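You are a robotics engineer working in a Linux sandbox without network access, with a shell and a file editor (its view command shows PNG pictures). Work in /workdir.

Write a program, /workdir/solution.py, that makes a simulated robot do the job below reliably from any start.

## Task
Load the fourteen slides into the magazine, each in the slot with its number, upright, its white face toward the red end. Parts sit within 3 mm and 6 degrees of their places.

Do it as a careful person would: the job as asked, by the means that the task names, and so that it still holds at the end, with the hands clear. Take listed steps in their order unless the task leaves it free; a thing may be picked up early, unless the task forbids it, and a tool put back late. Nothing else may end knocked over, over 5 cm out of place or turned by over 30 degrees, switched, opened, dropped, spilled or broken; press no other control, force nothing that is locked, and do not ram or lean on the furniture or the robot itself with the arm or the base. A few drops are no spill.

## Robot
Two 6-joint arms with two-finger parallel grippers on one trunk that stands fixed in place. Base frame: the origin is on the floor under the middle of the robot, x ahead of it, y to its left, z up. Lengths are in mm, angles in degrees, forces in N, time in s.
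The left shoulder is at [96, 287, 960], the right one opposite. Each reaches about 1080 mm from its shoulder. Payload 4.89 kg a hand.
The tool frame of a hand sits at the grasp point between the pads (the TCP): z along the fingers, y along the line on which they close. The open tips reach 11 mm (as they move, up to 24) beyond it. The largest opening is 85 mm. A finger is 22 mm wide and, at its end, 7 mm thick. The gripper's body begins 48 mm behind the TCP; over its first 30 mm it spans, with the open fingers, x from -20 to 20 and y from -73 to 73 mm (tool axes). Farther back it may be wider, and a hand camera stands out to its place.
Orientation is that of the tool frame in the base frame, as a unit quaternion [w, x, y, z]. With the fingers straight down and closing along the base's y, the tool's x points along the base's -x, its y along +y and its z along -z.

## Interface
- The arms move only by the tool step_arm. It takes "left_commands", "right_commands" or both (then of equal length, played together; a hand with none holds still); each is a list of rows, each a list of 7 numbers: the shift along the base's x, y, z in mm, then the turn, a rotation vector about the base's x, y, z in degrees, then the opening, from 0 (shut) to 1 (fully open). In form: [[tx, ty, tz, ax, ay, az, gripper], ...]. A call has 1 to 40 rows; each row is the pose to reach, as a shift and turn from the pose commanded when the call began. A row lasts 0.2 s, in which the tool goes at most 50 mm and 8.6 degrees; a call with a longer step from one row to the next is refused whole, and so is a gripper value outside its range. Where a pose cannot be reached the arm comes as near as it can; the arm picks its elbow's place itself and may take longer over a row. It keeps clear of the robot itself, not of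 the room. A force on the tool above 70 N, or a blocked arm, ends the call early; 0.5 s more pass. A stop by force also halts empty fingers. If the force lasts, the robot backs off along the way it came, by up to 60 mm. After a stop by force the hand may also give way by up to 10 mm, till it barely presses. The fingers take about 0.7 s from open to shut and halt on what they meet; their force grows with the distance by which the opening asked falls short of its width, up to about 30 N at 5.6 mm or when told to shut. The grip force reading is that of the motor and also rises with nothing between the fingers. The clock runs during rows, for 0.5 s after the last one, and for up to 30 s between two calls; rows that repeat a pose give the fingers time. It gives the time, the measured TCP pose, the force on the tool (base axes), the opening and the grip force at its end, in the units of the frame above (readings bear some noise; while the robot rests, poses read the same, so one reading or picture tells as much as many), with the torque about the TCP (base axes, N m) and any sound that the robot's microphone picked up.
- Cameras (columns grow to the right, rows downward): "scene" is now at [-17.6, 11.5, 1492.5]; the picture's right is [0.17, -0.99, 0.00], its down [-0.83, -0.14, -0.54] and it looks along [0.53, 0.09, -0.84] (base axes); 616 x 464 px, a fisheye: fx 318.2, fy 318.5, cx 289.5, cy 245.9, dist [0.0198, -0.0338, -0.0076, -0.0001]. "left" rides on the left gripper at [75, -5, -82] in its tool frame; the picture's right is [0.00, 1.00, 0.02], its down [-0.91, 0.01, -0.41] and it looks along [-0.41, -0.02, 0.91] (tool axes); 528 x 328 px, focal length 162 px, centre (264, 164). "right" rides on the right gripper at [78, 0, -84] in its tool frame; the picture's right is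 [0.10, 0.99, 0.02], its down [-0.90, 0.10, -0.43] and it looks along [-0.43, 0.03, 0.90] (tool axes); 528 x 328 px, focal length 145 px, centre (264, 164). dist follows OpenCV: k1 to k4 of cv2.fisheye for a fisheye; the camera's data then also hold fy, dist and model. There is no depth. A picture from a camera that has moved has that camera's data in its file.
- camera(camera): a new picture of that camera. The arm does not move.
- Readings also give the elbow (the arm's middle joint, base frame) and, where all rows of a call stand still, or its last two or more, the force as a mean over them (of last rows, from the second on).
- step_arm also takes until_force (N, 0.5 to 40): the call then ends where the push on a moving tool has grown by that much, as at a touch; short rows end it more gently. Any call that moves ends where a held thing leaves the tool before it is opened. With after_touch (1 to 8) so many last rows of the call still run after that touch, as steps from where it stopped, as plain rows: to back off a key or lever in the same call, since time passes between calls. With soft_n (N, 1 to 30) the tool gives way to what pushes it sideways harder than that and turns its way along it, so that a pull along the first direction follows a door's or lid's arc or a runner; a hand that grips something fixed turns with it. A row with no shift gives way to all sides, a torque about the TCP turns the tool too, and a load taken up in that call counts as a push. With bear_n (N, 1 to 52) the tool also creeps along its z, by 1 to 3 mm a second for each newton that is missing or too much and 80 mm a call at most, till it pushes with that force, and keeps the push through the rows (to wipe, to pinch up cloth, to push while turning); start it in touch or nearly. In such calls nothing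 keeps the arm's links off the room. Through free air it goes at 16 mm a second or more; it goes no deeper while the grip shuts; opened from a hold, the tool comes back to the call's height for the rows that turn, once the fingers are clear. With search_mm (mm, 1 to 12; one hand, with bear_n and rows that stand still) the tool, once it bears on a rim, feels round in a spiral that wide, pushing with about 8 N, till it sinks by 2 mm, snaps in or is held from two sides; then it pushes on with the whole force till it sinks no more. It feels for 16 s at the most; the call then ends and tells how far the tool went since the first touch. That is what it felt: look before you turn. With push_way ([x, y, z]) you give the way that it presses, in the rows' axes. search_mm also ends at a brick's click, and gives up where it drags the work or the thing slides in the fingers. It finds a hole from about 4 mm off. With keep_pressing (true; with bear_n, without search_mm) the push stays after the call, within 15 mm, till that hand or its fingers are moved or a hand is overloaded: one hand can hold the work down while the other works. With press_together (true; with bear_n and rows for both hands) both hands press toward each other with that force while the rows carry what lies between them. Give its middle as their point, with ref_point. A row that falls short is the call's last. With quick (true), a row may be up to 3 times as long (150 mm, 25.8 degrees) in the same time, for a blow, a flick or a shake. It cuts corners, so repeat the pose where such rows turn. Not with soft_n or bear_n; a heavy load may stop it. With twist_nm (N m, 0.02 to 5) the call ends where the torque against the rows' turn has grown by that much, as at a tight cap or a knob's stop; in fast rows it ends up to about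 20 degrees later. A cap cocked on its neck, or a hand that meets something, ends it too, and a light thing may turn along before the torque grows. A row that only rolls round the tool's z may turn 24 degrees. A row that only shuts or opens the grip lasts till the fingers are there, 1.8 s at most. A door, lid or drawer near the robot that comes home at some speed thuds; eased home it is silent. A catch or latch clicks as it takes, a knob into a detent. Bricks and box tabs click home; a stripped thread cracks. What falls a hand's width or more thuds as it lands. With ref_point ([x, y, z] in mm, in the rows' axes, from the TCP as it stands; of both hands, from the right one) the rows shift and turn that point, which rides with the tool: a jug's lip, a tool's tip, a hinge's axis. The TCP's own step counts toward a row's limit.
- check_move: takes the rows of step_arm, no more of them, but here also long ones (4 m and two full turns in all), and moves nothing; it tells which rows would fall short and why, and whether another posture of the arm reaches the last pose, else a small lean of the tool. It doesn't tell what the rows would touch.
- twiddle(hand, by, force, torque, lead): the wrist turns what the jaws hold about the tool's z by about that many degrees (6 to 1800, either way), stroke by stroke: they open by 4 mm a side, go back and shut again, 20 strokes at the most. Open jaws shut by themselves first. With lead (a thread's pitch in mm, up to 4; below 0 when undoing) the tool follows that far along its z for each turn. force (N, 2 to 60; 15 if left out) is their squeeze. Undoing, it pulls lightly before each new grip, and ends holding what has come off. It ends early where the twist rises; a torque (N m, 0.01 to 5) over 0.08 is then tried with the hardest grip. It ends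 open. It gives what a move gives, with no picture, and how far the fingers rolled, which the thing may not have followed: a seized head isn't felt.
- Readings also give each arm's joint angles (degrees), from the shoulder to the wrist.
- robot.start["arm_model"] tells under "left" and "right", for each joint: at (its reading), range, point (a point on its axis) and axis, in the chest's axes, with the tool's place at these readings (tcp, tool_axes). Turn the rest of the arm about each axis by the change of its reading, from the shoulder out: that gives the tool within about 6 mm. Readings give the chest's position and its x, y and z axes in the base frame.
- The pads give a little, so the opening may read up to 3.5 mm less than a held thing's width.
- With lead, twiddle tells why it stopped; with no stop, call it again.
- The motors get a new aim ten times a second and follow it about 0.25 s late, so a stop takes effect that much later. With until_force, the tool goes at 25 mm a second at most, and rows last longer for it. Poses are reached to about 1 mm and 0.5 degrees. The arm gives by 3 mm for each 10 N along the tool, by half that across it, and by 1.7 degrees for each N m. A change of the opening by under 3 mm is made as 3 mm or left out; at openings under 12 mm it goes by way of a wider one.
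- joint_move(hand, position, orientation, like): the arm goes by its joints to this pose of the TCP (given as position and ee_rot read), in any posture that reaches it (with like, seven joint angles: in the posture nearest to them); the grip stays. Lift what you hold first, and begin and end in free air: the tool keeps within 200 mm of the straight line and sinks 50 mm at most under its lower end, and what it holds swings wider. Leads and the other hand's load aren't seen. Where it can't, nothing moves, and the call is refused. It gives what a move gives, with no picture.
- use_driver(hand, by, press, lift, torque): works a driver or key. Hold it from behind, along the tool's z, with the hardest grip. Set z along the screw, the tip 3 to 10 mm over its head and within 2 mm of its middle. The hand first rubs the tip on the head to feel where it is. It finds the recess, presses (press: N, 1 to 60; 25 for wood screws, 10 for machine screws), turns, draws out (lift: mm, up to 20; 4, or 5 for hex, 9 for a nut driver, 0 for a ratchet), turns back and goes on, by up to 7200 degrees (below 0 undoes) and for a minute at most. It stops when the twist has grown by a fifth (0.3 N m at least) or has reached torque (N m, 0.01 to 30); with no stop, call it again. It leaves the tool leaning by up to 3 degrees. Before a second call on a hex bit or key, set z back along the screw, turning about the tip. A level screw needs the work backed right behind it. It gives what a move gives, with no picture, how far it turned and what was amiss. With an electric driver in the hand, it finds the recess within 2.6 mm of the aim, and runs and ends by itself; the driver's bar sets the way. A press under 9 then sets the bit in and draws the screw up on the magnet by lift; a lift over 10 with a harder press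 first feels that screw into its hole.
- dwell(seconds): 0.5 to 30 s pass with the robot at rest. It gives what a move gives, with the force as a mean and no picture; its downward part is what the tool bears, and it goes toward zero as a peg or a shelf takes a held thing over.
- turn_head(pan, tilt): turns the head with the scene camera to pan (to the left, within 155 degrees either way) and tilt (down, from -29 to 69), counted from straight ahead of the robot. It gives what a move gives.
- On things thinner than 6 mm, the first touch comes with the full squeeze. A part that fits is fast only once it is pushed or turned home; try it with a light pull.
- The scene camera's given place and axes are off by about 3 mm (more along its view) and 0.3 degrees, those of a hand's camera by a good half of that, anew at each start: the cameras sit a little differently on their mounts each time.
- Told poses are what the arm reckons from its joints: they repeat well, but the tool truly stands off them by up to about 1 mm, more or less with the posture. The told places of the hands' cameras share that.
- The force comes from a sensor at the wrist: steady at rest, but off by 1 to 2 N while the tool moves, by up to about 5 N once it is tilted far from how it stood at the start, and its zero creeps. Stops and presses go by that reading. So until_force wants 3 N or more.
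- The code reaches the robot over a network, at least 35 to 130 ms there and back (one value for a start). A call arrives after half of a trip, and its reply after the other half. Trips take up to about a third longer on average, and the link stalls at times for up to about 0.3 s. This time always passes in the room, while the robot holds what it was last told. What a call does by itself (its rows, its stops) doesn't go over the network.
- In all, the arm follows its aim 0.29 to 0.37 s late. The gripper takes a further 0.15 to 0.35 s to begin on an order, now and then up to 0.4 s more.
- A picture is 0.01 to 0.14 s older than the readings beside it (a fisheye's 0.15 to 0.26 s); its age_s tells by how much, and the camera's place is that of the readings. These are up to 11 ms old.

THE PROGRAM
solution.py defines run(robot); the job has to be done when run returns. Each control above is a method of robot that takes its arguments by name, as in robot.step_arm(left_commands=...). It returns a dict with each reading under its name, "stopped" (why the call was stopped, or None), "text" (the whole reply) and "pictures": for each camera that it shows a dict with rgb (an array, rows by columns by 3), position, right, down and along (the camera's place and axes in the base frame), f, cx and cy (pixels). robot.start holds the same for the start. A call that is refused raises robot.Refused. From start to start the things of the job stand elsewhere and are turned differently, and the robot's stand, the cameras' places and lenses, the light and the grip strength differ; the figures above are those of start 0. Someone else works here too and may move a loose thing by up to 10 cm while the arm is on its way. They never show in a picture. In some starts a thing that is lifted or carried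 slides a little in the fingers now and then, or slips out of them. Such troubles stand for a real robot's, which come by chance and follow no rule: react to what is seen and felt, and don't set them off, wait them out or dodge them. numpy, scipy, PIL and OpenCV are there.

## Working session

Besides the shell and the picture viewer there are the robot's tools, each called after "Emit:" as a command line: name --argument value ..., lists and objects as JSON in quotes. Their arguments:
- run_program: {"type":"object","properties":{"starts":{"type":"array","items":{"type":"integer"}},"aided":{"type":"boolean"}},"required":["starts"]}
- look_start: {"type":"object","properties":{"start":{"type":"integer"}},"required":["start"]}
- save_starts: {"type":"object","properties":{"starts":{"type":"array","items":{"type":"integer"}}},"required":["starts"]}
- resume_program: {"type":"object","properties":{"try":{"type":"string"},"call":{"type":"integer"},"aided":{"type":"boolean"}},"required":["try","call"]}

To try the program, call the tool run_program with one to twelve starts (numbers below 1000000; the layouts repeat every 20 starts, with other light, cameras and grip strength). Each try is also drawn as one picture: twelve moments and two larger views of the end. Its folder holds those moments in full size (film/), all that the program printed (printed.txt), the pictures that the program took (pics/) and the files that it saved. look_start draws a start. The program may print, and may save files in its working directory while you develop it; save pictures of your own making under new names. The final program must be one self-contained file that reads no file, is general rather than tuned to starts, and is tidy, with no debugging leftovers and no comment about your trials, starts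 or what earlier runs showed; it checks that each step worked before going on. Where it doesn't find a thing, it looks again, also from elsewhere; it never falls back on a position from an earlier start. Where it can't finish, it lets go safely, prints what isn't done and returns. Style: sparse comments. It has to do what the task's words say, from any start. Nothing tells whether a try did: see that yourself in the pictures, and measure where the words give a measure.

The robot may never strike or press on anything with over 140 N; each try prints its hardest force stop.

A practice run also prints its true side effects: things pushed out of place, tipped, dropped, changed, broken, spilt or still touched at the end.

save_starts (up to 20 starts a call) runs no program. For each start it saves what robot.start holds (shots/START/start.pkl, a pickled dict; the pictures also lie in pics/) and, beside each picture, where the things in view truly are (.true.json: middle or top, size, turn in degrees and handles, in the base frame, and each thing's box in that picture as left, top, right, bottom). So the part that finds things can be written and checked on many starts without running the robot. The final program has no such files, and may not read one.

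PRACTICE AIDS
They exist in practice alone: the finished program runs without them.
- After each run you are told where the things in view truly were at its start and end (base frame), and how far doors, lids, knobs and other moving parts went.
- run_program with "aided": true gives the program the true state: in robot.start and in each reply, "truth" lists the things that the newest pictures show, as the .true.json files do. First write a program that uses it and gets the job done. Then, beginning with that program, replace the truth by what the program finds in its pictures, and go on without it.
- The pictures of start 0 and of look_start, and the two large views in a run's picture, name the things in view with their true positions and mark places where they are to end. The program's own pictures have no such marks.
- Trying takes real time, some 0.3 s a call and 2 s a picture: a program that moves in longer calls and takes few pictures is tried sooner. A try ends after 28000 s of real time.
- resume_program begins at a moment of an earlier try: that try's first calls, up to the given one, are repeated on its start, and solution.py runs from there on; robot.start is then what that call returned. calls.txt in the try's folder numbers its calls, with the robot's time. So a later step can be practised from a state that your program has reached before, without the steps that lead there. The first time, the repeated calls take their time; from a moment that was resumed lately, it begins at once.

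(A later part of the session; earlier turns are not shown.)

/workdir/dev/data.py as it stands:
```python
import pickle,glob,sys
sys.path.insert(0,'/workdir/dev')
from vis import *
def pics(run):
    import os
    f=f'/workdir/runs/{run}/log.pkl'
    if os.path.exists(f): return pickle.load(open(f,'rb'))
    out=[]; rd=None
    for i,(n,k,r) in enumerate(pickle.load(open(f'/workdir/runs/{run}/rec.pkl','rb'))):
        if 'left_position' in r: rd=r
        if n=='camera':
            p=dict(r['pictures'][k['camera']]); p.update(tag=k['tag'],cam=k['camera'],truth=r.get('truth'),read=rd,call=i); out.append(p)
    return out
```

```bash
cd /workdir && head -c 29000 src/e_job.py
```

```text
# ---------------------------------------------------------------- the job

def attempt(step, *arguments):
    """Runs a step and tells whether it worked."""
    try:
        step(*arguments)
    except Trouble as trouble:
        print(f"Setback: {trouble}")
        return False
    return True


class Job(Rig):

    def __init__(self, robot):
        super().__init__(robot)
        self.bench = Bench(self.arms)

    def travel(self, arm, *goals):
        self.park(self.other(arm))
        self.busy = arm
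        self.cross(arm, *goals)

    def cross(self, arm, *goals):
        """Goes by the poses, over everything on the table, and comes down gently to the last."""
        body = joined([gripper_boxes(SIDE), NOTHING if arm.held is None else arm.held @ SLIDE_BOX])
        hang = max(pose[2, 3] - lowest(pose @ body).min() for pose in [arm.aim, *arm.path(goals, 45)])
        start, *above = [shift(z=max(0, self.bench.table + CEILING + hang - pose[2, 3])) @ pose
                         for pose in (arm.aim, *goals)]
        self.move(arm, start, start, *self.bench.plan_detour(arm, start, above[0]), *above,
                  speed=45 if arm.held is None else 30)
        if distance(above[-1], goals[-1]) > 0.5:
            self.ease(arm, goals[-1])

    def park(self, *arms):
        for arm in arms or self.arms:
            if distance(arm.aim, arm.home) > 20:
                self.cross(arm, arm.home)

    def gaze(self, pan, tilt):
        self.robot.turn_head(pan=pan, tilt=tilt)
        return View(self.robot.camera(camera="scene")["pictures"]["scene"])

    def overview(self):
        """Finds the table, the stands and the magazine with the head's camera."""
        bench, views, findings = self.bench, [], []
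        self.park()
        for direction in GAZES:
            views.append(self.gaze(*direction))
            stands = find_stands(views[-1], bench.table)
            guesses = displaced(bench.magazine) if bench.seated else red_ended(views[-1], bench.table)
            share, magazine = find_magazine(views[-1], guesses, stands)
            if share > 0.5:
                findings.append((len(stands) + share, stands, magazine))
            if share > 0.6 and len(stands) == 2:
                break
        if not findings:
            raise Trouble("the magazine is not to be seen")
        _, bench.stands, magazine = max(findings, key=itemgetter(0))
        if not bench.seated or distance(magazine, bench.magazine) > 12:
            bench.magazine = magazine
        bench.middle = np.mean([bench.magazine, *bench.stands], axis=0)[:3, 3]
        bench.room, bench.loose = find_room(views[0], bench.table), []

    def feel_table(self):
        spot = self.bench.bare_spot()
        arm = self.bench.nearest_arms(spot)[0]
        low, high = (shift(*spot[:2], height + tip_reach(0)) @ DOWN for height in TABLE_RANGE)
        arm.opening = 0.0
        self.travel(arm, high)
        if not self.feel(arm, low):
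            raise Trouble("the table was not felt")
        self.bench.table = arm.pose[2, 3] - tip_reach(0) + 0.5
        self.move(arm, shift(z=CEILING) @ arm.aim)
        arm.opening = WIDE

    def calibrate_camera(self, arm):
        bench = self.bench
        for swing in (0, 30, -30):
            centre, views = bench.magazine[:3, 3], []
            for azimuth, *stance in ((-120, 20, 205, 0), (-60, 92, 160, 30), (0, 20, 235, 0),
                                     (60, 92, 160, 30), (120, 20, 205, 0)):
                tool = eye_pose(arm, centre, bearing(centre - arm.base) + azimuth + swing, *stance)
                if bench.allows(arm, tool):
                    self.travel(arm, tool)
                    views.append(self.look(arm))
            if len(views) >= 3:
                rough = track(MAGAZINE, bench.magazine, views, (4, 4, 0, 0, 0, 1.5))[1]
                share, magazine, error = calibrate(right_way_round(rough, views), views)
                if share > 0.85:
                    bench.magazine, arm.mount_error = magazine, error
                    return
            self.overview()
        raise Trouble(f"the {arm.name} camera does not show the magazine")

    def survey(self, centre):
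        """Looks at a place from three sides and takes in what is there."""
        bench, views = self.bench, []
        plan = bench.plan_survey(centre)
        if plan is None:
            raise Trouble("a place is out of the hands' sight")
        arm, tools = plan
        arm.opening = FULL_OPENING
        for tool in tools:
            self.travel(arm, tool)
            views.append(self.look(arm))
        if not self.follow_fixtures(views, centre):
            self.overview()
            self.follow_fixtures(views, centre)
        bench.loose = [slide for slide in bench.loose if not within(slide.pose, centre, 130)]
        if within(bench.magazine, centre, 130):
            self.inspect([slot for slot in NUMBERS if bench.occupied(slot, views) != (slot in bench.seated)])
        bench.discover(views, centre)

    def follow_fixtures(self, views, centre):
        """Sharpens the poses of what stands near the middle of the views; tells whether it is still there."""
        bench, shares = self.bench, [1.0]
        for k, stand in enumerate(bench.stands):
            if within(stand, centre, 150):
                share, bench.stands[k] = max((track(STAND, pose, views, (5, 5, 0, 0, 0, 2))
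                                              for pose in (stand, stand @ FLIP)), key=itemgetter(0))
                shares.append(share + 0.2)
        if within(bench.magazine, centre, 150):
            views = [view.among(bench.loaded()) for view in views]
            share, bench.magazine = track(MAGAZINE, bench.magazine, views, (4, 4, 0, 0, 0, 1.5))
            if not bench.seated:
                bench.magazine = right_way_round(bench.magazine, views)
            shares.append(share)
        return min(shares) > 0.7

    def search(self, place, count):
        """Surveys a place, the stands, the magazine and then the table, until all slides are accounted for."""
        bench = self.bench
        place = np.array([*place[:2], bench.table])
        grid = apply(bench.room, list(product((190, 400, 610), range(190, 1100, 220), [0])))
        grid = [area for area in grid if bench.plan_survey(area)]
        visited = []
        while len(visited) < count and (not visited or bench.missing() > 0):
            groups = [place], [pose[:3, 3] for pose in (*bench.stands, bench.magazine)], grid
            areas = [area for group in groups for area in sorted(group, key=lambda area: length(area - place))
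                     if all(length(area - done) > (80 if group is grid else 50) for done in visited)]
            if not areas:
                return
            visited.append(areas[0])
            attempt(self.survey, areas[0])

    def sight_slide(self, arm, slide):
        """Makes sure that the slide is still there, sharpens its pose and tries to read it."""
        hiding = self.bench.obstacles(slide)
        view = self.look(arm).among(hiding)
        _, pose = refine_slide(slide.pose, [view, *[old.among(hiding) for old in slide.views]], credit=0.8)
        if slide_rating([view], pose[None], 2.0, credit=0.8)[0] > 0.3:
            slide.pose, slide.views = pose, [*slide.views, view]
        elif not view.dazzled(slide.pose):
            raise Trouble("a slide is not where it was seen")
        slide.pose = slide.read(view, slide.pose)

    def approach(self, arm, slide, tool):
        """Comes down to a pose near a slide, after a look from above."""
        if length(difference(arm.aim, tool)) > 20:
            tips = lowest(tool @ PADS).min()
            self.travel(arm, shift(z=max(0, self.bench.table + CEILING - tips)) @ tool)
            self.sight_slide(arm, slide)
        self.ease(arm, tool)
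        self.sight_slide(arm, slide)

    def examine(self, slide):
        """Looks for the number on both faces of a standing slide; a face that can't be seen is taken to be white."""
        bench = self.bench
        for _ in range(2):
            plan = bench.plan_peek(slide.pose, bench.nearest_arms(slide.pose[:3, 3]), len(bench.failures(slide)))
            if plan is None or slide.evidence.any() or slide.pose[2, 2] > -0.85:
                return
            self.busy, tool = plan
            self.busy.opening = WIDE
            self.approach(self.busy, slide, tool)
            if not slide.evidence.any():
                slide.pose = slide.pose @ FLIP

    def close_on(self, arm, pose):
        self.grip(arm, SQUEEZE)
        if abs(arm.width - SIDE) > 3:
            raise Trouble(f"the {arm.name} hand did not get hold of the slide")
        hold = inv(arm.pose) @ pose
        arm.held = shift(y=-hold[1, 3]) @ hold

    def pick(self, slide):
        arm, hold, opening = self.bench.plan_pick(slide)
        self.busy, arm.opening = arm, opening
        tool = slide.pose @ inv(hold)
        top = 2 * slide.pose[2, 3] - lowest(slide.pose @ SLIDE_BOX)[0]
        self.approach(arm, slide, backed(tool, max(15, top + 6 - lowest(tool @ PADS).min())))
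        tool = min(slide.pose @ SYMMETRIES @ inv(hold), key=lambda pose: length(difference(tool, pose)))
        if self.feel(arm, backed(tool, 14), backed(tool, 0 if firm(hold) else -7)):
            self.move(arm, backed(arm.aim, TIP - tip_reach(opening) - 1))
            if not contact(inv(backed(arm.aim, -3)) @ slide.pose):
                raise Trouble("the fingers met something before they were round the slide")
        self.close_on(arm, slide.pose)
        self.bench.loose.remove(slide)
        self.move(arm, shift(z=25) @ arm.aim, speed=10)
        if not self.sight_hold(arm, slide):
            self.feel(arm, shift(z=-25) @ arm.aim)
            arm.held = None
            raise Trouble("what was lifted does not look like a slide")
        return arm

    def sight_hold(self, arm, slide, *viewers):
        """Sees how the slide sits in the fingers and tries to read it. Tells whether it looks like a slide."""
        hiding = joined([self.bench.obstacles(), *[hand.pose @ finger_boxes(hand.width) for hand in self.arms]])
        views = [self.look(viewer).among(hiding).relative_to(arm.pose) for viewer in (arm, *viewers)]
        rating, hold = find_hold(arm.held, views)
        if rating > 0.3:
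            arm.held = hold
        for view in views:
            arm.held = slide.read(view, arm.held)
        return rating > 0.2 or views[0].dazzled(arm.held)

    @contextmanager
    def meeting(self, holder, tool, other_tool):
        """Brings the hands together, and afterwards draws back the one that is empty."""
        other = self.other(holder)
        other.opening = WIDE
        self.travel(holder, tool)
        self.cross(other, other_tool @ shift(z=-STANDOFF))
        try:
            yield
        finally:
            for arm in (other, holder):
                if arm.held is None:
                    self.grip(arm, WIDE)
                    self.move(arm, arm.aim @ shift(z=-STANDOFF), speed=20)

    def show(self, holder, slide, face):
        viewer, hold = self.other(holder), holder.held @ face
        pose, other = self.bench.plan_show(holder, viewer, hold)
        with self.meeting(holder, pose @ inv(hold), pose @ inv(other)):
            self.move(viewer, pose @ inv(other), speed=25)
            self.sight_hold(holder, slide, viewer)

    def identify(self, arm, slide):
        """The number of the held slide, if need be with the help of the other hand's camera."""
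        if not slide.evidence.any() and facing(arm.told_mount[:3, 3], arm.held) > 0:
            arm.held = arm.held @ FLIP
        for looks in range(3):
            number = slide.number(self.bench.seated)
            if number is not None:
                return number
            if looks < 2:
                self.show(arm, slide, FLIP if looks and not slide.evidence.any() else np.eye(4))
        raise Trouble("a slide's number cannot be read")

    def hand_over(self, giver, slide, number):
        taker = self.other(giver)
        pose, hold = self.bench.plan_handover(giver, taker, number)
        with self.meeting(giver, pose @ inv(giver.held), pose @ inv(hold)):
            self.move(taker, pose @ inv(hold) @ shift(z=-25), speed=25)
            self.sight_hold(giver, slide, taker)
            tool = giver.pose @ giver.held @ inv(hold)
            self.ease(taker, tool @ shift(z=-20), tool)
            self.close_on(taker, giver.pose @ giver.held)
            giver.held, self.busy = None, taker
        self.sight_hold(taker, slide, giver)
        return taker

    def sight_magazine(self, arm, view):
        """Sharpens the magazine's pose from close by. Gives the share of its outline that was found."""
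        bench = self.bench
        hiding = joined([bench.loaded(), NOTHING if arm.held is None else arm.pose @ arm.held @ SLIDE_BOX])
        share, magazine = fit(MAGAZINE, bench.magazine, [view.among(hiding)], (0.5, 1.5, 0, 0, 0, 0.5))
        if share > IN_PLACE:
            bench.magazine = magazine
        return share

    def line_up(self, arm, slide, slot, face):
        """Brings the slide over a slot from the magazine's side."""
        bench = self.bench
        for least in (IN_PLACE, IN_PLACE, 0.55):
            above = shift(z=64) @ slot_pose(bench.magazine, slot) @ face @ inv(arm.held)
            aside = np.copysign(80, apply(inv(bench.magazine), arm.aim[:3, 3])[1])
            beside = shift(*bench.magazine[:3, 1] * aside) @ above
            there = distance(arm.aim, above) < 60
            self.travel(arm, beside if bench.allows(arm, beside, above) and not there else above, above)
            if self.sight_magazine(arm, self.look(arm)) > least:
                self.sight_hold(arm, slide)
                return
            self.survey(bench.magazine[:3, 3])
        raise Trouble("the magazine is not where it was seen")

    def insert(self, arm, slide, slot, face=np.eye(4)):
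        bench = self.bench
        for offsets in (((0, 0), (0, 1.1), (0, -1.1)), ((0, 0), (0, 2), (0, -2), (2.5, 0), (-2.5, 0))):
            self.line_up(arm, slide, slot, face)
            seat = slot_pose(bench.magazine, slot) @ face
            for k, offset in enumerate(offsets):
                goal = shift(*bench.magazine[:2, :2] @ offset, release_height(arm.held)) @ seat @ inv(arm.held)
                lifted = shift(z=5 if k else 0) @ arm.aim
                self.move(arm, lifted, shift(z=lifted[2, 3] - goal[2, 3]) @ goal, speed=10)
                self.feel(arm, goal)
                short = arm.pose[2, 3] - goal[2, 3]
                if short < 2.5 and self.sight_magazine(arm, self.look(arm)) > 0.55:
                    arm.held, slide.pose, slide.views = None, seat, []
                    self.grip(arm, WIDE)
                    return
                if not 2.5 < short < 18:
                    break
        raise Trouble(f"the slide does not go into slot {slot}")

    def inspect(self, slots):
        """Reads slides in the magazine; only those that show the right number at the right place count as seated."""
        bench = self.bench
        for slot in slots:
            for tries in range(2):
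                arms = [arm for arm in (self.busy, self.other(self.busy)) if arm.held is None]
                plan = bench.plan_peek(slot_pose(bench.magazine, slot), arms, tries + bench.round)
                if plan is None or self.read_slot(*plan, slot):
                    break

    def read_slot(self, arm, tool, slot):
        """Tells whether a slot is in order: either empty, or holding its own slide."""
        bench = self.bench
        arm.opening = WIDE
        self.travel(arm, tool)
        view = self.look(arm)
        share = self.sight_magazine(arm, view)
        seat = slot_pose(bench.magazine, slot)
        match = read_band(view, seat)
        bench.loose = [slide for slide in bench.loose if distance(slide.pose, seat) > 6]
        if match[NUMBERS.index(slot)] > max(0.72, match.max() - 0.04):
            bench.seated.add(slot)
            return True
        if share < 0.55:
            raise Trouble("the magazine is not where it was seen")
        bench.seated.discard(slot)
        if not bench.occupied(slot, [view]):
            return True
        bench.loose.append(Slide(seat, [view]))
        return False

    def load(self, slide):
        bench = self.bench
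        self.examine(slide)
        arm = self.pick(slide)
        number = self.identify(arm, slide)
        self.inspect(bench.seated & {number})
        if number in bench.seated:
            raise Trouble(f"a second slide reads {number}")
        for regrips in range(5):
            if bench.fits(arm, arm.held, number, lift=55):
                break
            if not regrips and (stopover := bench.plan_stopover(arm, arm.held, lift=55)):
                self.insert(arm, slide, *stopover)
                bench.loose.append(slide)
                arm = self.pick(slide)
            else:
                arm = self.hand_over(arm, slide, number)
        else:
            raise Trouble(f"slide {number} does not come upright")
        self.insert(arm, slide, number)
        bench.seated.add(number)
        self.inspect([number])
        if number not in bench.seated:
            raise Trouble(f"slide {number} is not seen in its slot")

    def let_go(self):
        """Empties both hands: what one still holds is set down on the bare table."""
        for arm in sorted(self.arms, key=lambda arm: arm.held is not None):
            if arm.held is not None:
                with suppress(Trouble):
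                    tool = shift(*self.bench.bare_spot()) @ DOWN
                    sunk = self.bench.table - lowest(tool @ joined([PADS, arm.held @ SLIDE_BOX])).min()
                    self.travel(arm, shift(z=sunk + 40) @ tool)
                    self.feel(arm, shift(z=sunk - 10) @ tool)
                arm.held = None
            if arm.opening < NARROW:
                self.grip(arm, min(max(NARROW, arm.width + 6), FULL_OPENING))

    def load_all(self):
        bench = self.bench
        bench.room = find_room(self.gaze(*GAZES[0]), bench.table)
        self.overview()
        self.feel_table()
        self.overview()
        for arm in self.arms:
            self.calibrate_camera(arm)
        for stand in bench.stands:
            attempt(self.survey, stand[:3, 3])
        for bench.round in range(len(STANCES)):
            if bench.round:
                self.search(bench.magazine[:3, 3], 20)
            while len(bench.setbacks) < 40 and (slide := bench.next_slide()):
                if not attempt(self.load, slide):
                    bench.setbacks.append((slide.pose, self.busy.pose))
                    attempt(self.let_go)
                    self.search(self.busy.pose[:3, 3], 8)
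            attempt(self.survey, bench.magazine[:3, 3])
            if attempt(self.inspect, NUMBERS) and len(bench.seated) == len(NUMBERS):
                return


def run(robot):
    job = Job(robot)
    for step in (job.load_all, job.let_go, job.park):
        attempt(step)
    missing = sorted(set(NUMBERS) - job.bench.seated)
    print(f"Not done: slides {missing} are not in their slots." if missing else "All slides are in their slots.")
```

```bash
cd /workdir && tail -c +29001 src/e_job.py
```

```text
(no output)
```

```bash
cd /workdir && cat src/d_plan.py
```

```text
# ---------------------------------------------------------------- planning

def contact(holds):
    """The area of a slide's edge that lies under a pad. A hold is the slide's pose in the tool frame."""
    spots = np.mgrid[-24.5:25, -1:2, 1:2].reshape(3, -1)
    normals = holds[..., :3, 0]
    points = np.stack([unit(np.cross(normals, (0, 1, 0))), normals, holds[..., :3, 3]], axis=-1) @ spots
    return ((abs(points[..., 0, :]) < 11) & (points[..., 2, :] < TIP)).sum(-1)


def firm(holds):
    """Whether a hold still works when it comes out a little off."""
    return np.minimum(*[contact(shift(x, 0, 2.5) @ holds) for x in (-2.5, 2.5)]) >= 12


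def edge_holds():
    """All ways to hold a slide by two opposite edges, the plainest first, and a cost for each."""
    options = []
    for (across, depth), lean, along, flip, quarter in product(
            ((0, 1.2), (0, 6), (-8, 1.2), (8, 1.2)), range(0, 360, 15), (-19, -16.2, -8, 0, 8, 16.2, 19),
            (0, 180), (0, 90)):
        hold = shift(across, 0, TIP - depth) @ turn("y", lean) @ shift(z=along) @ turn("ZX", [flip, quarter])
        if contact(hold) >= 14 and lowest(hold @ SLIDE_BOX)[0] > -12:
            cost = (0.2 * abs(across) + 0.4 * abs(along - 16.2 * np.cos(np.radians(lean))) + 0.02 * quarter
                    + 0.1 * abs((lean + 45) % 90 - 45) + max(0, 28 - contact(hold)))
            options.append((cost, hold))
    return map(np.array, zip(*sorted(options, key=itemgetter(0))))


HOLD_COSTS, HOLDS = edge_holds()


def release_height(holds):
    """How far over its seat a slide is let go, so that the pads stay above its neighbours."""
    pads = (DOWN @ inv(holds))[..., None, :, :] @ PADS
    return np.maximum(SIDE / 2 + 1 - lowest(pads).min(-1), 0)


def backed(tool, height):
    """The pose from which open fingers come down past the gripped edges."""
    closing = tool[:3, 1]
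    return shift(*height * unit((0, 0, 1) - closing[2] * closing)) @ tool


def eye_pose(arm, target, azimuth, away, height, tilt):
    """The tool pose that puts the hand's camera so far before and above a point."""
    return (shift(*target) @ turn("z", azimuth) @ shift(-away, 0, height) @ turn("y", -tilt) @ DOWN
            @ shift(*-arm.told_mount[:3, 3]))


def reading_holds(arm, count=8000):
    """Slide poses in the tool frame that show the white face to the hand's camera, the clearest first."""
    random = np.random.default_rng(0)
    places = unit(random.uniform((-0.9, -0.6, 1), (0.9, 0.6, 1), (count, 3))) * random.uniform(90, 150, (count, 1))
    poses = nudge(np.c_[places, Rotation.from_quat(random.normal(size=(count, 4))).as_rotvec(degrees=True)])
    merits = -(poses[:, :3, 0] * places).sum(1) / length(places) ** 2
    return arm.told_mount @ poses[np.argsort(-merits)[:count // 4]]


def partners(hold, others, room):
    """Those of the other holds in which the second hand keeps clear of the first."""
    tools = hold @ inv(others)
    opened = gripper_boxes(WIDE)
    first = joined([opened, finger_boxes(SIDE)])
    second = joined([first, shift(z=-35) @ opened, shift(z=-70) @ opened])
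    for k in np.flatnonzero((tools[:, 2, 2] > -0.2) & (tools[:, 2, 2] < 0.65)):
        if gap(first, tools[k] @ opened) > room and gap(first, tools[k] @ second) > room:
            yield others[k]


class Bench:
    """What is known of the things on the table, and the poses that follow from it."""

    def __init__(self, arms):
        self.arms = arms
        self.table = np.mean(TABLE_RANGE)
        self.room = self.middle = self.magazine = None
        self.stands, self.loose, self.seated = [], [], set()
        self.setbacks, self.round = [], 0

    def loaded(self, without=None):
        return joined(slot_pose(self.magazine, number) @ SLIDE_BOX for number in self.seated - {without})

    def fixtures(self):
        return joined([self.magazine @ MAGAZINE_BOXES, self.loaded(), *[stand @ STAND_BOXES for stand in self.stands]])

    def obstacles(self, without=None):
        return joined([self.fixtures(), *[slide.pose @ SLIDE_BOX for slide in self.loose if slide is not without]])

    def proof_needed(self, pose, others):
        """The rating from which a slide is believed in: higher for an odd pose, endless where it could not rest."""
        box, bearers = pose @ SLIDE_BOX, joined([self.obstacles(), *[other @ SLIDE_BOX for other in others]])
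        foot = lowest(box)[0] - self.table
        cores = joined([self.magazine @ MAGAZINE_CORE, self.loaded(), *[stand @ STAND_CORE for stand in self.stands]])
        if min(foot, gap(box, bearers)) > 5 or gap(box, cores) < -2.5:
            return np.inf
        plain = abs(pose[2, :3]).max() > 0.999 and abs(foot - STEPS).min() < 2.5
        return (0.4 if plain and gap(box, self.magazine @ MAGAZINE_SPACE) > 0 else 0.48) - 0.02 * self.round

    def discover(self, views, centre):
        """Adds the slides near a place that are not known yet."""
        known = [slide.pose for slide in self.loose] + [slot_pose(self.magazine, number) for number in self.seated]
        masked = [view.among(self.fixtures()).beside(known) for view in views]
        for pose in find_slides(masked, self.table, centre, 160, self.obstacles(), self.proof_needed):
            upright = max(pose @ SYMMETRIES, key=lambda turned: facing(views[0].eye, turned) - turned[2, 2])
            self.loose.append(Slide(upright, views))

    def occupied(self, slot, views):
        """Whether the views show a slide's edges over a slot."""
        hiding = joined([self.magazine @ MAGAZINE_BOXES, self.loaded(slot)])
        poses = np.array([slot_pose(self.magazine, slot) @ shift(x) for x in (-1, 0, 1)])
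        return score(SLIDE, [view.among(hiding) for view in views], poses, 1.0).max() > 0.66

    def nearest_arms(self, place):
        """The arms with empty hands."""
        return sorted((arm for arm in self.arms if arm.held is None),
                      key=lambda arm: -arm.side * (place[1] - self.middle[1]))

    def intrusion(self, arm, tool):
        """By how much the arm comes too near the walls or the shelf. It may be as near as over its own shoulder."""
        points = apply(inv(self.room), np.r_[[arm.base + (0, 0, arm.UPPER)], arm.line(tool)])[:, None]
        shoulder, *others = length(points - points.clip(ROOM[:, 0], ROOM[:, 1])).min(1)
        return max(0.0, min(shoulder - 0.5, arm.RADIUS) - min(others))

    def allows(self, arm, *tools):
        """Whether the arm reaches the poses without unwinding its wrist, and keeps off the room."""
        return (all(arm.reaches(tool, self.table) and not self.intrusion(arm, tool) for tool in tools)
                and np.ptp([arm.posture(tool)[0][3] for tool in tools]) < 90)

    def bare_spot(self):
        """A place near the magazine with nothing round it."""
        centre = self.magazine[:3, 3]
        places = centre + np.mgrid[-220:1:20, -200:201:20, :1].reshape(3, -1).T
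        obstacles, probe = self.obstacles(), boxes([(-1, 1), (-1, 1), (0, CEILING)])
        return min(places, key=lambda place: length(place - centre) + 0.4 * abs(place[1])
                   + 3 * max(0, 75 - gap(shift(*place) @ probe, obstacles)))

    def failures(self, slide):
        return [tool for pose, tool in self.setbacks if distance(pose, slide.pose) < 10]

    def missing(self):
        """How many slides are neither seated nor at a known place where they can be expected to be gripped."""
        return len(NUMBERS) - len(self.seated) - sum(len(self.failures(slide)) < 2 for slide in self.loose)

    def next_slide(self):
        """What lies on the magazine comes first, then what stands, from the lowest, then what lies, from the top."""
        def rank(slide):
            standing = abs(slide.pose[2, 0]) < 0.1
            return (len(self.failures(slide)), gap(slide.pose @ SLIDE_BOX, self.magazine @ MAGAZINE_SPACE) > 0,
                    not standing, slide.pose[1, 3] < self.middle[1], slide.pose[2, 3] * (1 if standing else -1))

        return min((slide for slide in self.loose if len(self.failures(slide)) < 5), key=rank, default=None)

    def plan_detour(self, arm, start, goal):
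        """The poses by which an arm gets past the room and the other arm."""
        beside = joined(other.solids(other.aim) for other in self.arms if other is not arm)
        best = (np.inf, [])
        for degrees, ends in [(0, []), *product((7, -7, 15, -15, 25, -25, 40), ([start], [goal], [start, goal]))]:
            stops = [arm.swung(pose, degrees) for pose in ends]
            harm = sum(self.intrusion(arm, pose) ** 2 + 9 * max(0, 3 - gap(arm.solids(pose), beside)) ** 2
                       for pose in arm.path([start, *stops, goal], 25))
            if harm < best[0]:
                best = (harm, stops)
            if harm < 10:
                break
        return best[1]

    def plan_survey(self, centre):
        """An arm and its poses for two slanting views of a place and one from above."""
        def first(arm, azimuth, *stances):
            tools = [eye_pose(arm, centre, azimuth, *stance) for stance in stances]
            return [tool for tool in tools if self.allows(arm, tool)][:1]

        swing, away, height = STANCES[self.round]
        ways = [stand[:3, 0] * np.sign(stand[0, 0]) for stand in self.stands if within(stand, centre, 150)]
        ahead = bearing([*ways, centre][0]) + swing
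        slants = [(away, height, bearing((height, away)) + tilt) for tilt in (-14, -24, 8)]
        for arm in self.nearest_arms(centre):
            slanting = [tool for aside in (-25, 25, 0, -55, 55, -90, 90) for tool in first(arm, ahead + aside, *slants)]
            steep = first(arm, bearing(centre - arm.base),
                          (30, 250, 0), (50, 250, 20), (100, 250, 35), (200, 250, 45), (-70, 250, 0))
            if len(slanting) >= 2 and steep:
                return arm, slanting[:2] + steep
        return None

    def plan_peek(self, pose, arms, tries):
        """An arm and its pose for a close look at the band of a standing slide; each try takes another angle."""
        obstacles, gripper = self.obstacles(), gripper_boxes(WIDE)
        for arm, tilt, swing in product(arms, (0, 20, 35, -20), np.roll((0, -18, 18, -36, 36), -2 * tries)):
            tool = eye_pose(arm, apply(pose, BAND), bearing(-pose[:3, 0]) + swing, 76, 116, tilt)
            if self.allows(arm, tool, shift(z=40) @ tool) and gap(tool @ gripper, obstacles) > 3:
                return arm, tool
        return None

    def fits(self, arm, hold, slot, lift=120):
        """Whether the arm can put a slide that it holds so into a slot, with reach to spare for the lift."""
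        tool = shift(z=release_height(hold)) @ slot_pose(self.magazine, slot) @ inv(hold)
        return (release_height(hold) < 14 and self.allows(arm, tool, shift(z=lift) @ tool)
                and gap(tool @ gripper_boxes(WIDE)[4:], self.fixtures()) > lift / 20)

    def plan_stopover(self, arm, hold, lift=120):
        """A free slot in which a slide that is held so can wait for a better grip, and the way round."""
        def neighbours(slot):
            return len(self.seated & {slot - 1, slot + 1})

        for slot, face in product(sorted(set(NUMBERS) - self.seated, key=neighbours), SYMMETRIES[:2]):
            if neighbours(slot) < 2 and self.fits(arm, hold @ face, slot, lift):
                return slot, face
        return None

    def plan_pick(self, slide):
        """The arm, hold and opening with which a slide is best taken."""
        number = slide.number(self.seated) or np.mean(NUMBERS)
        obstacles, failures = self.obstacles(slide), self.failures(slide)
        tools = slide.pose @ inv(HOLDS)
        leans = np.degrees(np.arccos(np.clip(-tools[:, 2, 2], -1, 1)))
        costs = HOLD_COSTS + 0.2 * leans + 3 * (HOLDS[:, 0, 0] < -0.5)
        for failure in failures:
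            costs += 25 * (abs(tools[:, :3, 1] @ failure[:3, 1]) > 0.9) / (1 + distance(tools, failure) / 10)
        possible = (leans < 50) & (lowest(tools[:, None] @ PADS).min(1) > self.table - 3)
        plainest = shift(z=TIP + 15) @ SYMMETRIES[:2]
        finishers = {arm for arm in self.arms for hold in plainest if self.fits(arm, hold, number)}
        best = (np.inf, None)
        for k in filter(possible.__getitem__, np.argsort(costs)):
            for extra, arm in zip((0, 12), self.nearest_arms(slide.pose[:3, 3])):
                cost = costs[k] + extra
                if cost >= best[0] or not self.allows(arm, tools[k], backed(tools[k], 60), shift(z=100) @ tools[k]):
                    continue
                if not self.fits(arm, HOLDS[k], number):
                    cost += 30
                    if cost < best[0] and not self.plan_stopover(arm, HOLDS[k]):
                        cost += 15 if finishers - {arm} else 35
                for opening in (WIDE, NARROW):
                    if cost < best[0]:
                        swept = joined(backed(tools[k], height) @ gripper_boxes(width)
                                       for height, width in ((4, SIDE - 4), (4, opening), (40, opening)))
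                        room = gap(swept, obstacles)
                        total = cost + WIDE - opening + 8 * max(0, 2.5 - room) + 30 * max(0, -room)
                        if room > -3 and total < best[0]:
                            best = (total, (arm, HOLDS[k], opening))
        if best[1] is None:
            raise Trouble("a slide cannot be gripped where it lies")
        return best[1]

    def plan_meeting(self, spot, holds):
        """A pose of the slide in the air at which each arm can take up its hold."""
        left, right = (holds[arm][2, :3] for arm in self.arms)
        down, across = unit(left + right), unit(right - left)
        frame = np.eye(4)
        frame[:3, :3] = np.cross(across, -down), across, -down
        for height, pitch, yaw, roll in product((85, 135, 190), (10, 35), (0, -20, 20, -40, 40), (0, -10, 10)):
            pose = shift(*spot) @ shift(z=height) @ turn("ZYX", [yaw, -pitch, roll]) @ frame
            tools = {arm: pose @ inv(hold) for arm, hold in holds.items()}
            if all(self.allows(arm, tool, tool @ shift(z=-STANDOFF)) for arm, tool in tools.items()):
                first, second = (arm.solids(tool) for arm, tool in tools.items())
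                both = joined([first, second])
                if (min(gap(first[-4:], second), gap(first, second[-4:])) > 5 and gap(both, self.obstacles()) > 15
                        and lowest(both).min() > self.table + 25):
                    return pose
        return None

    def plan_show(self, holder, viewer, hold):
        """The slide's pose and the second hand's hold for a look at the face toward the hold's x."""
        spot = self.bare_spot()
        bands = np.r_[BAND_SPOTS, BAND_SPOTS * (1, 1, -1)] * 1.1
        for other in partners(hold, reading_holds(viewer), 15):
            eye = apply(inv(other), viewer.told_mount[:3, 3])
            fingers = inv(other) @ finger_boxes(WIDE)
            hiding = joined([inv(hold) @ gripper_boxes(SIDE), fingers])
            if first_hit(eye, bands - eye, hiding).min() > 1 and gap(SLIDE_BOX, fingers) > 12:
                pose = self.plan_meeting(spot, {holder: hold, viewer: other})
                if pose is not None:
                    return pose, other
        raise Trouble("the slide cannot be shown to the other hand")

    def plan_handover(self, giver, taker, number):
        """The slide's pose and the taker's hold: one that fits the slot, or one from which it can be handed back so."""
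        spot = self.bare_spot()
        holds = HOLDS[firm(HOLDS)]
        fitting = {arm: joined(hold[None] for hold in holds if self.fits(arm, hold, number)) for arm in self.arms}

        def meetings(first, hold, second, others):
            for other in partners(hold, others, 2.5):
                pose = self.plan_meeting(spot, {first: hold, second: other})
                if pose is not None:
                    yield pose, other

        for pose, other in meetings(giver, giver.held, taker, fitting[taker]):
            return pose, other
        for pose, other in meetings(giver, giver.held, taker, holds):
            if next(meetings(taker, other, giver, fitting[giver]), None):
                return pose, other
        raise Trouble("no handover brings the slide upright")
```

```bash
cd /workdir && cat build.sh dev/mkdrop.sh dev/ed.py dev/n.sh; echo ------; cat dev/rec.py; echo ------; cat dev/drop.py; echo ------; cat dev/moved.py; ls; ls runs 2>/dev/null | tail -30
```

```text
#!/bin/sh
cd /workdir && cat src/*.py "$@" > solution.py && python -m py_compile solution.py && wc -l solution.py
#!/bin/sh
# mkdrop.sh count prob magshare seed
echo "DROPS, DROPP, DROPMAG, DROPSEED = $1, $2, $3, $4" > /tmp/dp.py; /workdir/build.sh dev/rec.py /tmp/dp.py dev/drop.py
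def sub(f,a,b,n=1):
    f='/workdir/'+f; s=open(f).read(); assert s.count(a)==n,(s.count(a),a); open(f,'w').write(s.replace(a,b))
def between(f,a,b,new):
    f='/workdir/'+f; s=open(f).read(); assert s.count(a)==1,(s.count(a),a); i=s.index(a); j=s.index(b,i+1) if b else len(s); open(f,'w').write(s[:i]+new+s[j:])
A,B,C,D,E='src/a_geom.py','src/b_vision.py','src/c_arm.py','src/d_plan.py','src/e_job.py'
#!/bin/sh
# n.sh RUN [a b] : condensed notes
sed 's/slide_rating //; s/stopped in row [0-9]* //; s/: the force on the tool changed by as.*//' /workdir/runs/$1/notes.txt | awk -v a=${2:-0} -v b=${3:-99999} '$1>=a && $1<=b' | cut -c1-170
------


import pickle as _pickle, traceback as _tb, sys as _sys, time as _time
np.set_printoptions(suppress=True, precision=1, linewidth=200)
_notes = open('notes.txt', 'w'); _R = []
def _P(*a): print(len(_R[0].log) - 1, *a, file=_notes, flush=True)
def _where():
    f = _sys._getframe(2); o = []
    while f:
        if isinstance(f.f_locals.get('self'), Job) and f.f_code.co_name not in ('play', 'look', 'load_all', 'load'): o.append(f.f_code.co_name)
        f = f.f_back
    return '/'.join(o[::-1])
class _Rec:
    def __init__(s, robot):
        s._r = robot; s.start = robot.start; s.Refused = robot.Refused; s.log = [('start', {}, robot.start)]
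    def __getattr__(s, name):
        f = getattr(s._r, name)
        def call(**kw):
            if len(s.log) > 1800: raise KeyError('dev limit')
            r = f(**kw); keep = dict(r)
            if name != 'camera': keep.pop('pictures', None); keep.pop('truth', None)
            j = _R[1] if len(_R) > 1 else None; b = j and j.bench
            st = j and dict(mag=b.magazine, stands=list(b.stands), loose=[x.pose for x in b.loose], seated=set(b.seated), table=b.table, held=[a.held for a in j.arms], err=[a.mount_error for a in j.arms], middle=b.middle, room=b.room)
            s.log.append((name, dict(kw, tag=_where(), state=st), keep))
            if r.get('stopped'): _P('STOP', _where(), r['stopped'][:70])
            return r
        return call
def _spy(owner, name, show):
    f = owner[name] if isinstance(owner, dict) else getattr(owner, name)
    def g(*a, **k):
        t = _time.process_time()
        try: r = f(*a, **k)
        except Trouble as e: _P('TROUBLE', name, e); raise
        m = show(r, *a); t = _time.process_time() - t
        if m is not None: _P(name, m, '(%.0fs)' % t if t > 8 else '')
        return r
    owner.__setitem__(name, g) if isinstance(owner, dict) else setattr(owner, name, g)
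def _v(T): return difference(np.eye(4), T)
def _s(T): return '%s n%s z%s' % ((T[:3, 3] - (0, 0, _R[1].bench.table)).round(), T[:3, 0], T[:3, 2])
_G = globals()
_spy(Job, '__init__', lambda r, j, *a: _R.append(j))
_spy(_G, 'calibrate', lambda r, m, v: '%.2f %s %s n=%d' % (r[0], difference(m, r[1]), _v(r[2]), len(v)))
_spy(_G, 'find_magazine', lambda r, *a: '%.2f %s' % (r[0], _v(r[1])))
_spy(_G, 'find_hold', lambda r, h, v: '%.2f d%s n=%d' % (r[0], difference(h, r[1]), len(v)))
_spy(_G, 'read_band', lambda r, *a: '%d %.2f %.2f' % (r.argmax() + 1, r.max(), np.sort(r)[-2]) if r.max() > .6 or 'inspect' in _where() else None)
_spy(_G, 'fit', lambda r, o, p, *a: 'mag %.2f %s' % (r[0], _v(inv(p) @ r[1])[[0, 1, 5]]) if _where().endswith('sight_magazine') else None)
_spy(_G, 'track', lambda r, o, p, *a: '%s %.2f %s' % ('mag' if o is MAGAZINE else 'stand', r[0], difference(p, r[1])[[0, 1, 5]]) if 'calib' not in _where() else None)
_spy(_G, 'slide_rating', lambda r, v, p, t, *a: 'sight %.2f' % r[0] if _sys._getframe(2).f_code.co_name == 'sight_slide' else None)
_spy(_G, 'find_slides', lambda r, v, t, c, *a: '%s: ' % c[:2].round() + ' '.join('%.2f%s' % (slide_rating(v, p[None], 1.)[0], '' if abs(p[2, 2]) > .99 else _s(p)) for p in r))
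_spy(Bench, 'plan_pick', lambda r, b, s: '%s %s %s slide %s' % (r[0].name, _v(r[1]), r[2], _s(s.pose)))
_spy(Bench, 'plan_show', lambda r, *a: '%s %s' % (_s(r[0]), _v(r[1])))
_spy(Bench, 'plan_handover', lambda r, *a: '%s %s' % (_s(r[0]), _v(r[1])))
_spy(Bench, 'plan_stopover', lambda r, *a: '%d %d' % (r[0], r[1][0, 0]) if r and 'pick' not in _where() else None)
_spy(Job, 'survey', lambda *a: None)
_spy(Job, 'inspect', lambda r, j, s: '%s seated %d loose %d' % (s, len(j.bench.seated), len(j.bench.loose)) if len(s) and 'survey' in _where() or len(s) > 1 else None)
_spy(Job, 'feel_table', lambda r, j: '%.1f' % j.bench.table)
_spy(Job, 'load', lambda r, j, s: 'DONE %d t=%.0f' % (len(j.bench.seated), [x[2] for x in _R[0].log if 'clock' in x[2]][-1]['clock']))
_run = run
print = lambda *a, _p=print, **k: _p(*a, **k) if k or not str(a[0]).startswith('Setback') else _P(*a)
def run(robot):
    rec = _Rec(robot); _R.append(rec)
    try:
        _run(rec)
    except Exception:
        print(_tb.format_exc()[-900:])
    finally:
        print('setbacks', len(_R[1].bench.setbacks), 'round', _R[1].bench.round)
        _pickle.dump(rec.log, open('rec.pkl', 'wb'))
------

_play = Rig.play; _drops = [0]; _rg = []
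def _dropping(self, arm, poses, **options):
    if not _rg: _rg.append(np.random.default_rng(int(abs(self.robot.start['pictures']['left']['rgb'].astype(int).sum())) + DROPSEED))
    rg = _rg[0]; b = self.bench
    if arm.held is not None and not options and len(poses) > 6 and _drops[0] < DROPS and rg.random() < DROPP and self.other(arm).held is None:
        zone = b.magazine @ boxes([(-100, 100), (-50, 50), (0, 300)])
        if rg.random() > DROPMAG: zone = joined(s @ boxes([(-85, 85), (-115, 115), (0, 300)]) for s in b.stands)
        rows = [k for k, p in enumerate(poses[:34]) if k and gap(p @ arm.held @ np.diag([.1, .1, .1, 1])[None], zone) < 0]
        if rows:
            k = int(rg.choice(rows)); _drops[0] += 1
            R = arm.rows(poses[:k + 1] + poses[k:k + 1] * 4)
            for r in R[max(0, k - int(rg.integers(0, 2))):]: r[6] = 60 / 85
            arm.read(self.robot.step_arm(**{arm.name + '_commands': R})); arm.aim = arm.pose; arm.opening = 60.0
            arm.held, self.busy = None, arm
            _P('DROP', _s(arm.pose), 'mag', apply(inv(b.magazine), arm.pose[:3, 3]).round())
            raise Trouble('injected drop')
    return _play(self, arm, poses, **options)
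Rig.play = _dropping
------

# the belief is shifted, as if someone had moved the thing
_travel = Job.travel; _mv = [0]; _mr = []
def _moving(self, arm, *goals):
    if not _mr: _mr.append(np.random.default_rng(int(self.robot.start['pictures']['left']['rgb'].astype(int).sum())))
    return _travel(self, arm, *goals)
def _maybe(self, what, slide):
    rg, b = _mr[0], self.bench
    if _mv[0] >= 4 or rg.random() > .16: return
    _mv[0] += 1; a = rg.uniform(0, 7); d = rg.choice([12, 25, 50, 90]); st = [np.cos(a) * d, np.sin(a) * d, 0, 0, 0, rg.normal() * 8]
    if what == 'mag': b.magazine = advance(b.magazine, st)
    else:
        k = int(np.argmin([distance(s, slide.pose) for s in b.stands])); D = advance(b.stands[k], st) @ inv(b.stands[k])
        for s in b.loose:
            if distance(s.pose, b.stands[k]) < 150: s.pose = D @ s.pose; s.views = [v.relative_to(inv(D)) for v in s.views]
        b.stands[k] = D @ b.stands[k]
    _P('MOVED', what, np.array(st))
Job.travel = _moving
def _hook(name, what, k):
    f = getattr(Job, name)
    def g(self, *a):
        _maybe(self, what, a[k]); return f(self, *a)
    setattr(Job, name, g)
_hook('examine', 'stand', 0); _hook('insert', 'mag', 1)
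__pycache__
build.sh
dev
m1.png
m2.png
old
pics
runs
shots
solution.py
src
start0
009_start41
009_start44
010_start26
010_start44
011_start2
011_start20
011_start41
012_start20
013_start2
013_start20
013_start41
014_start20
014_start25
014_start3
014_start8
015_start0
015_start8
016_start5
016_start8
017_start20
017_start3
017_start40
017_start8
018_start23
018_start42
018_start47
018_start60
019_start23
019_start42
019_start60
```

```bash
cd /workdir && cat dev/rp.py; echo -----; cat dev/rp2.py
```

```text
from common import *
import functools
@functools.lru_cache(1)
def log(run): return pickle.load(open(glob.glob(f'/workdir/runs/{run}/rec.pkl')[0],'rb'))
@functools.lru_cache(1)
def shots(run):
    out={}; rd=None
    for i,(n,k,r) in enumerate(log(run)):
        if 'left_position' in r: rd=r
        if n=='camera':
            p=dict(r['pictures'][k['camera']]); p.update(tag=k['tag'],cam=k['camera'],truth=r.get('truth') or [],read=rd,call=i,st=k['state']); out[i]=p
    return out
def vw(p): return View(p) if p['cam']=='scene' else mk(p,p['st']['err'][p['cam']=='right'])
def fixt(st): return joined([st['mag']@MAGAZINE_BOXES]+[slot_pose(st['mag'],n)@SLIDE_BOX for n in st['seated']]+[s@STAND_BOXES for s in st['stands']])
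def items(p):
    st=p['st']; o=[(MAGAZINE,st['mag'],(0,255,255))]+[(STAND,s,(255,255,0)) for s in st['stands']]+[(SLIDE,s,(0,255,0)) for s in st['loose']]
    return o+[(SLIDE,tool(p,c)@h,(255,0,255)) for c,h in zip(('left','right'),st['held']) if h is not None]
def surveys(run):
    P=[p for p in shots(run).values() if p['tag'].endswith('survey')]; L=log(run)
    for i in range(len(P)-2):
        g=P[i:i+3]
        if g[2]['call']-g[0]['call']<=6 and g[2]['position'][2]-g[2]['st']['table']>240 and all(q['position'][2]-q['st']['table']<240 for q in g[:2]): yield g,L[min(g[2]['call']+1,len(L)-1)][1]['state']
if __name__=='__main__':
    # rp.py run scale cols overlay calls...
    run,k,cols,ov=sys.argv[1],float(sys.argv[2]),int(sys.argv[3]),int(sys.argv[4]); ims=[]
    for c in sys.argv[5:]:
        p=shots(run)[min(shots(run),key=lambda i:abs(i-int(c)))]; im=draw(vw(p),items(p) if ov else [],k)
        if k>2: h,w=im.shape[:2]; im=im[h//4:h*3//4+h//8,w//4:w*3//4].copy()
        cv2.putText(im,'%d %s'%(p['call'],p['tag'][-28:]),(3,16),0,.55,(255,255,0),1); ims.append(im)
    grid(ims,cols,gamma=.7)
-----
# rp2.py scale cols overlay run:call ...
from rp import *
k,cols,ov=float(sys.argv[1]),int(sys.argv[2]),int(sys.argv[3]); ims=[]
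for a in sys.argv[4:]:
    run,cs=a.split(':')
    for c in cs.split(','):
        p=shots(run)[min(shots(run),key=lambda i:abs(i-int(c)))]; im=draw(vw(p),items(p) if ov else [],k)
        if k>=2: h,w=im.shape[:2]; im=im[h//8:h*3//4+h//8,w//4:w*3//4].copy()
        cv2.putText(im,'%s %d %s'%(run[9:],p['call'],p['tag'][-28:]),(3,16),0,.55,(255,255,0),1); ims.append(im)
grid(ims,cols,gamma=.65)
```

```bash
cd /workdir && cp -r src old/src019 && cat dev/common.py | head -40 && ls -la runs/*/rec.pkl | awk '{print $5/1e6, $9}' | tr '\n' ';'
```

```text
import sys,time,os
sys.path.insert(0,'/workdir/dev')
from data import *
exec(compile(''.join(open(f).read() for f in sorted(glob.glob('/workdir/src/*.py'))),'/workdir/dev/_all.py','exec'))
open('/workdir/dev/_all.py','w').write(''.join(open(f).read() for f in sorted(glob.glob('/workdir/src/*.py'))))
np.set_printoptions(suppress=True,precision=2,linewidth=170)
def tool(p,cam=None):
    cam=cam or p['cam']; r=p['read']; w,x,y,z_=r[cam+'_ee_rot']; T=shift(*r[cam+'_position']); T[:3,:3]=Rotation.from_quat([x,y,z_,w]).as_matrix(); return T
def mk(p,e=np.eye(4)):
    return View(p,e).among(tool(p)@finger_boxes(p['read'][p['cam']+'_width']))
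def tmag(L):
    m=[t for p in L for t in p['truth'] if t['name']=='slide magazine'][0]; return shift(*m['centre'][:2],m['foot_top_z'][0])@turn('z',m['yaw'])
def tstands(L):
    o=[]
    for p in L:
        for t in p['truth']:
            if t['name']=='sorting stand' and all(length(q[:2,3]-t['centre'][:2])>100 for q in o): o.append(shift(*t['centre'][:2],t['foot_top_z'][0])@turn('z',t['yaw']+90))
    return o
def draw(v,items,k=2,im=None):
    if im is None: im=cv2.resize(v.rgb,None,fx=k,fy=k,interpolation=cv2.INTER_CUBIC).clip(0,255).astype(np.uint8)
    for o,T,c in items:
        m=apply(T,o.middles); h=o.halves@T[:3,:3].T*.5
        tw=apply(inv(T),v.eye)-o.middles
        ok=((o.faces@tw[...,None])[...,0].max(1)>0)&(first_hit(v.eye,m-v.eye,T@o.solids)>1)&v.shows(m)
        for a,b in zip(v.project(m-h)[ok],v.project(m+h)[ok]): cv2.line(im,tuple((((a+.5)*k-.5)*16).astype(int)),tuple((((b+.5)*k-.5)*16).astype(int)),c,1,cv2.LINE_AA,4)
    return im
RUNS=[f'006_start{s}' for s in (1,4,5,6,7,9)]+[f'007_start{s}' for s in (21,22,24,27)]+[f'009_start{s}' for s in (25,26,29,41,44)]
CAL=pickle.load(open('/workdir/dev/cal.pkl','rb')) if os.path.exists('/workdir/dev/cal.pkl') else {}
9.28975 runs/008_start25/rec.pkl;8.70424 runs/008_start26/rec.pkl;9.31407 runs/008_start29/rec.pkl;9.28904 runs/008_start44/rec.pkl;24.9352 runs/009_start25/rec.pkl;25.0798 runs/009_start26/rec.pkl;9.78314 runs/009_start29/rec.pkl;25.0166 runs/009_start41/rec.pkl;18.7162 runs/009_start44/rec.pkl;2.83231 runs/010_start26/rec.pkl;2.83089 runs/010_start44/rec.pkl;14.1795 runs/011_start2/rec.pkl;1.91119 runs/011_start20/rec.pkl;15.7599 runs/011_start41/rec.pkl;91.1201 runs/013_start2/rec.pkl;447.908 runs/013_start20/rec.pkl;100.612 runs/013_start41/rec.pkl;261.188 runs/014_start20/rec.pkl;100.054 runs/014_start25/rec.pkl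;263.263 runs/014_start3/rec.pkl;288.105 runs/014_start8/rec.pkl;108.591 runs/017_start20/rec.pkl;103.805 runs/017_start3/rec.pkl;111.795 runs/017_start40/rec.pkl;90.0549 runs/017_start8/rec.pkl;1.91148 runs/018_start23/rec.pkl;320.678 runs/018_start42/rec.pkl;131.849 runs/018_start47/rec.pkl;295.717 runs/018_start60/rec.pkl;288.717 runs/019_start23/rec.pkl;115.302 runs/019_start42/rec.pkl;131.225 runs/019_start60/rec.pkl;
```

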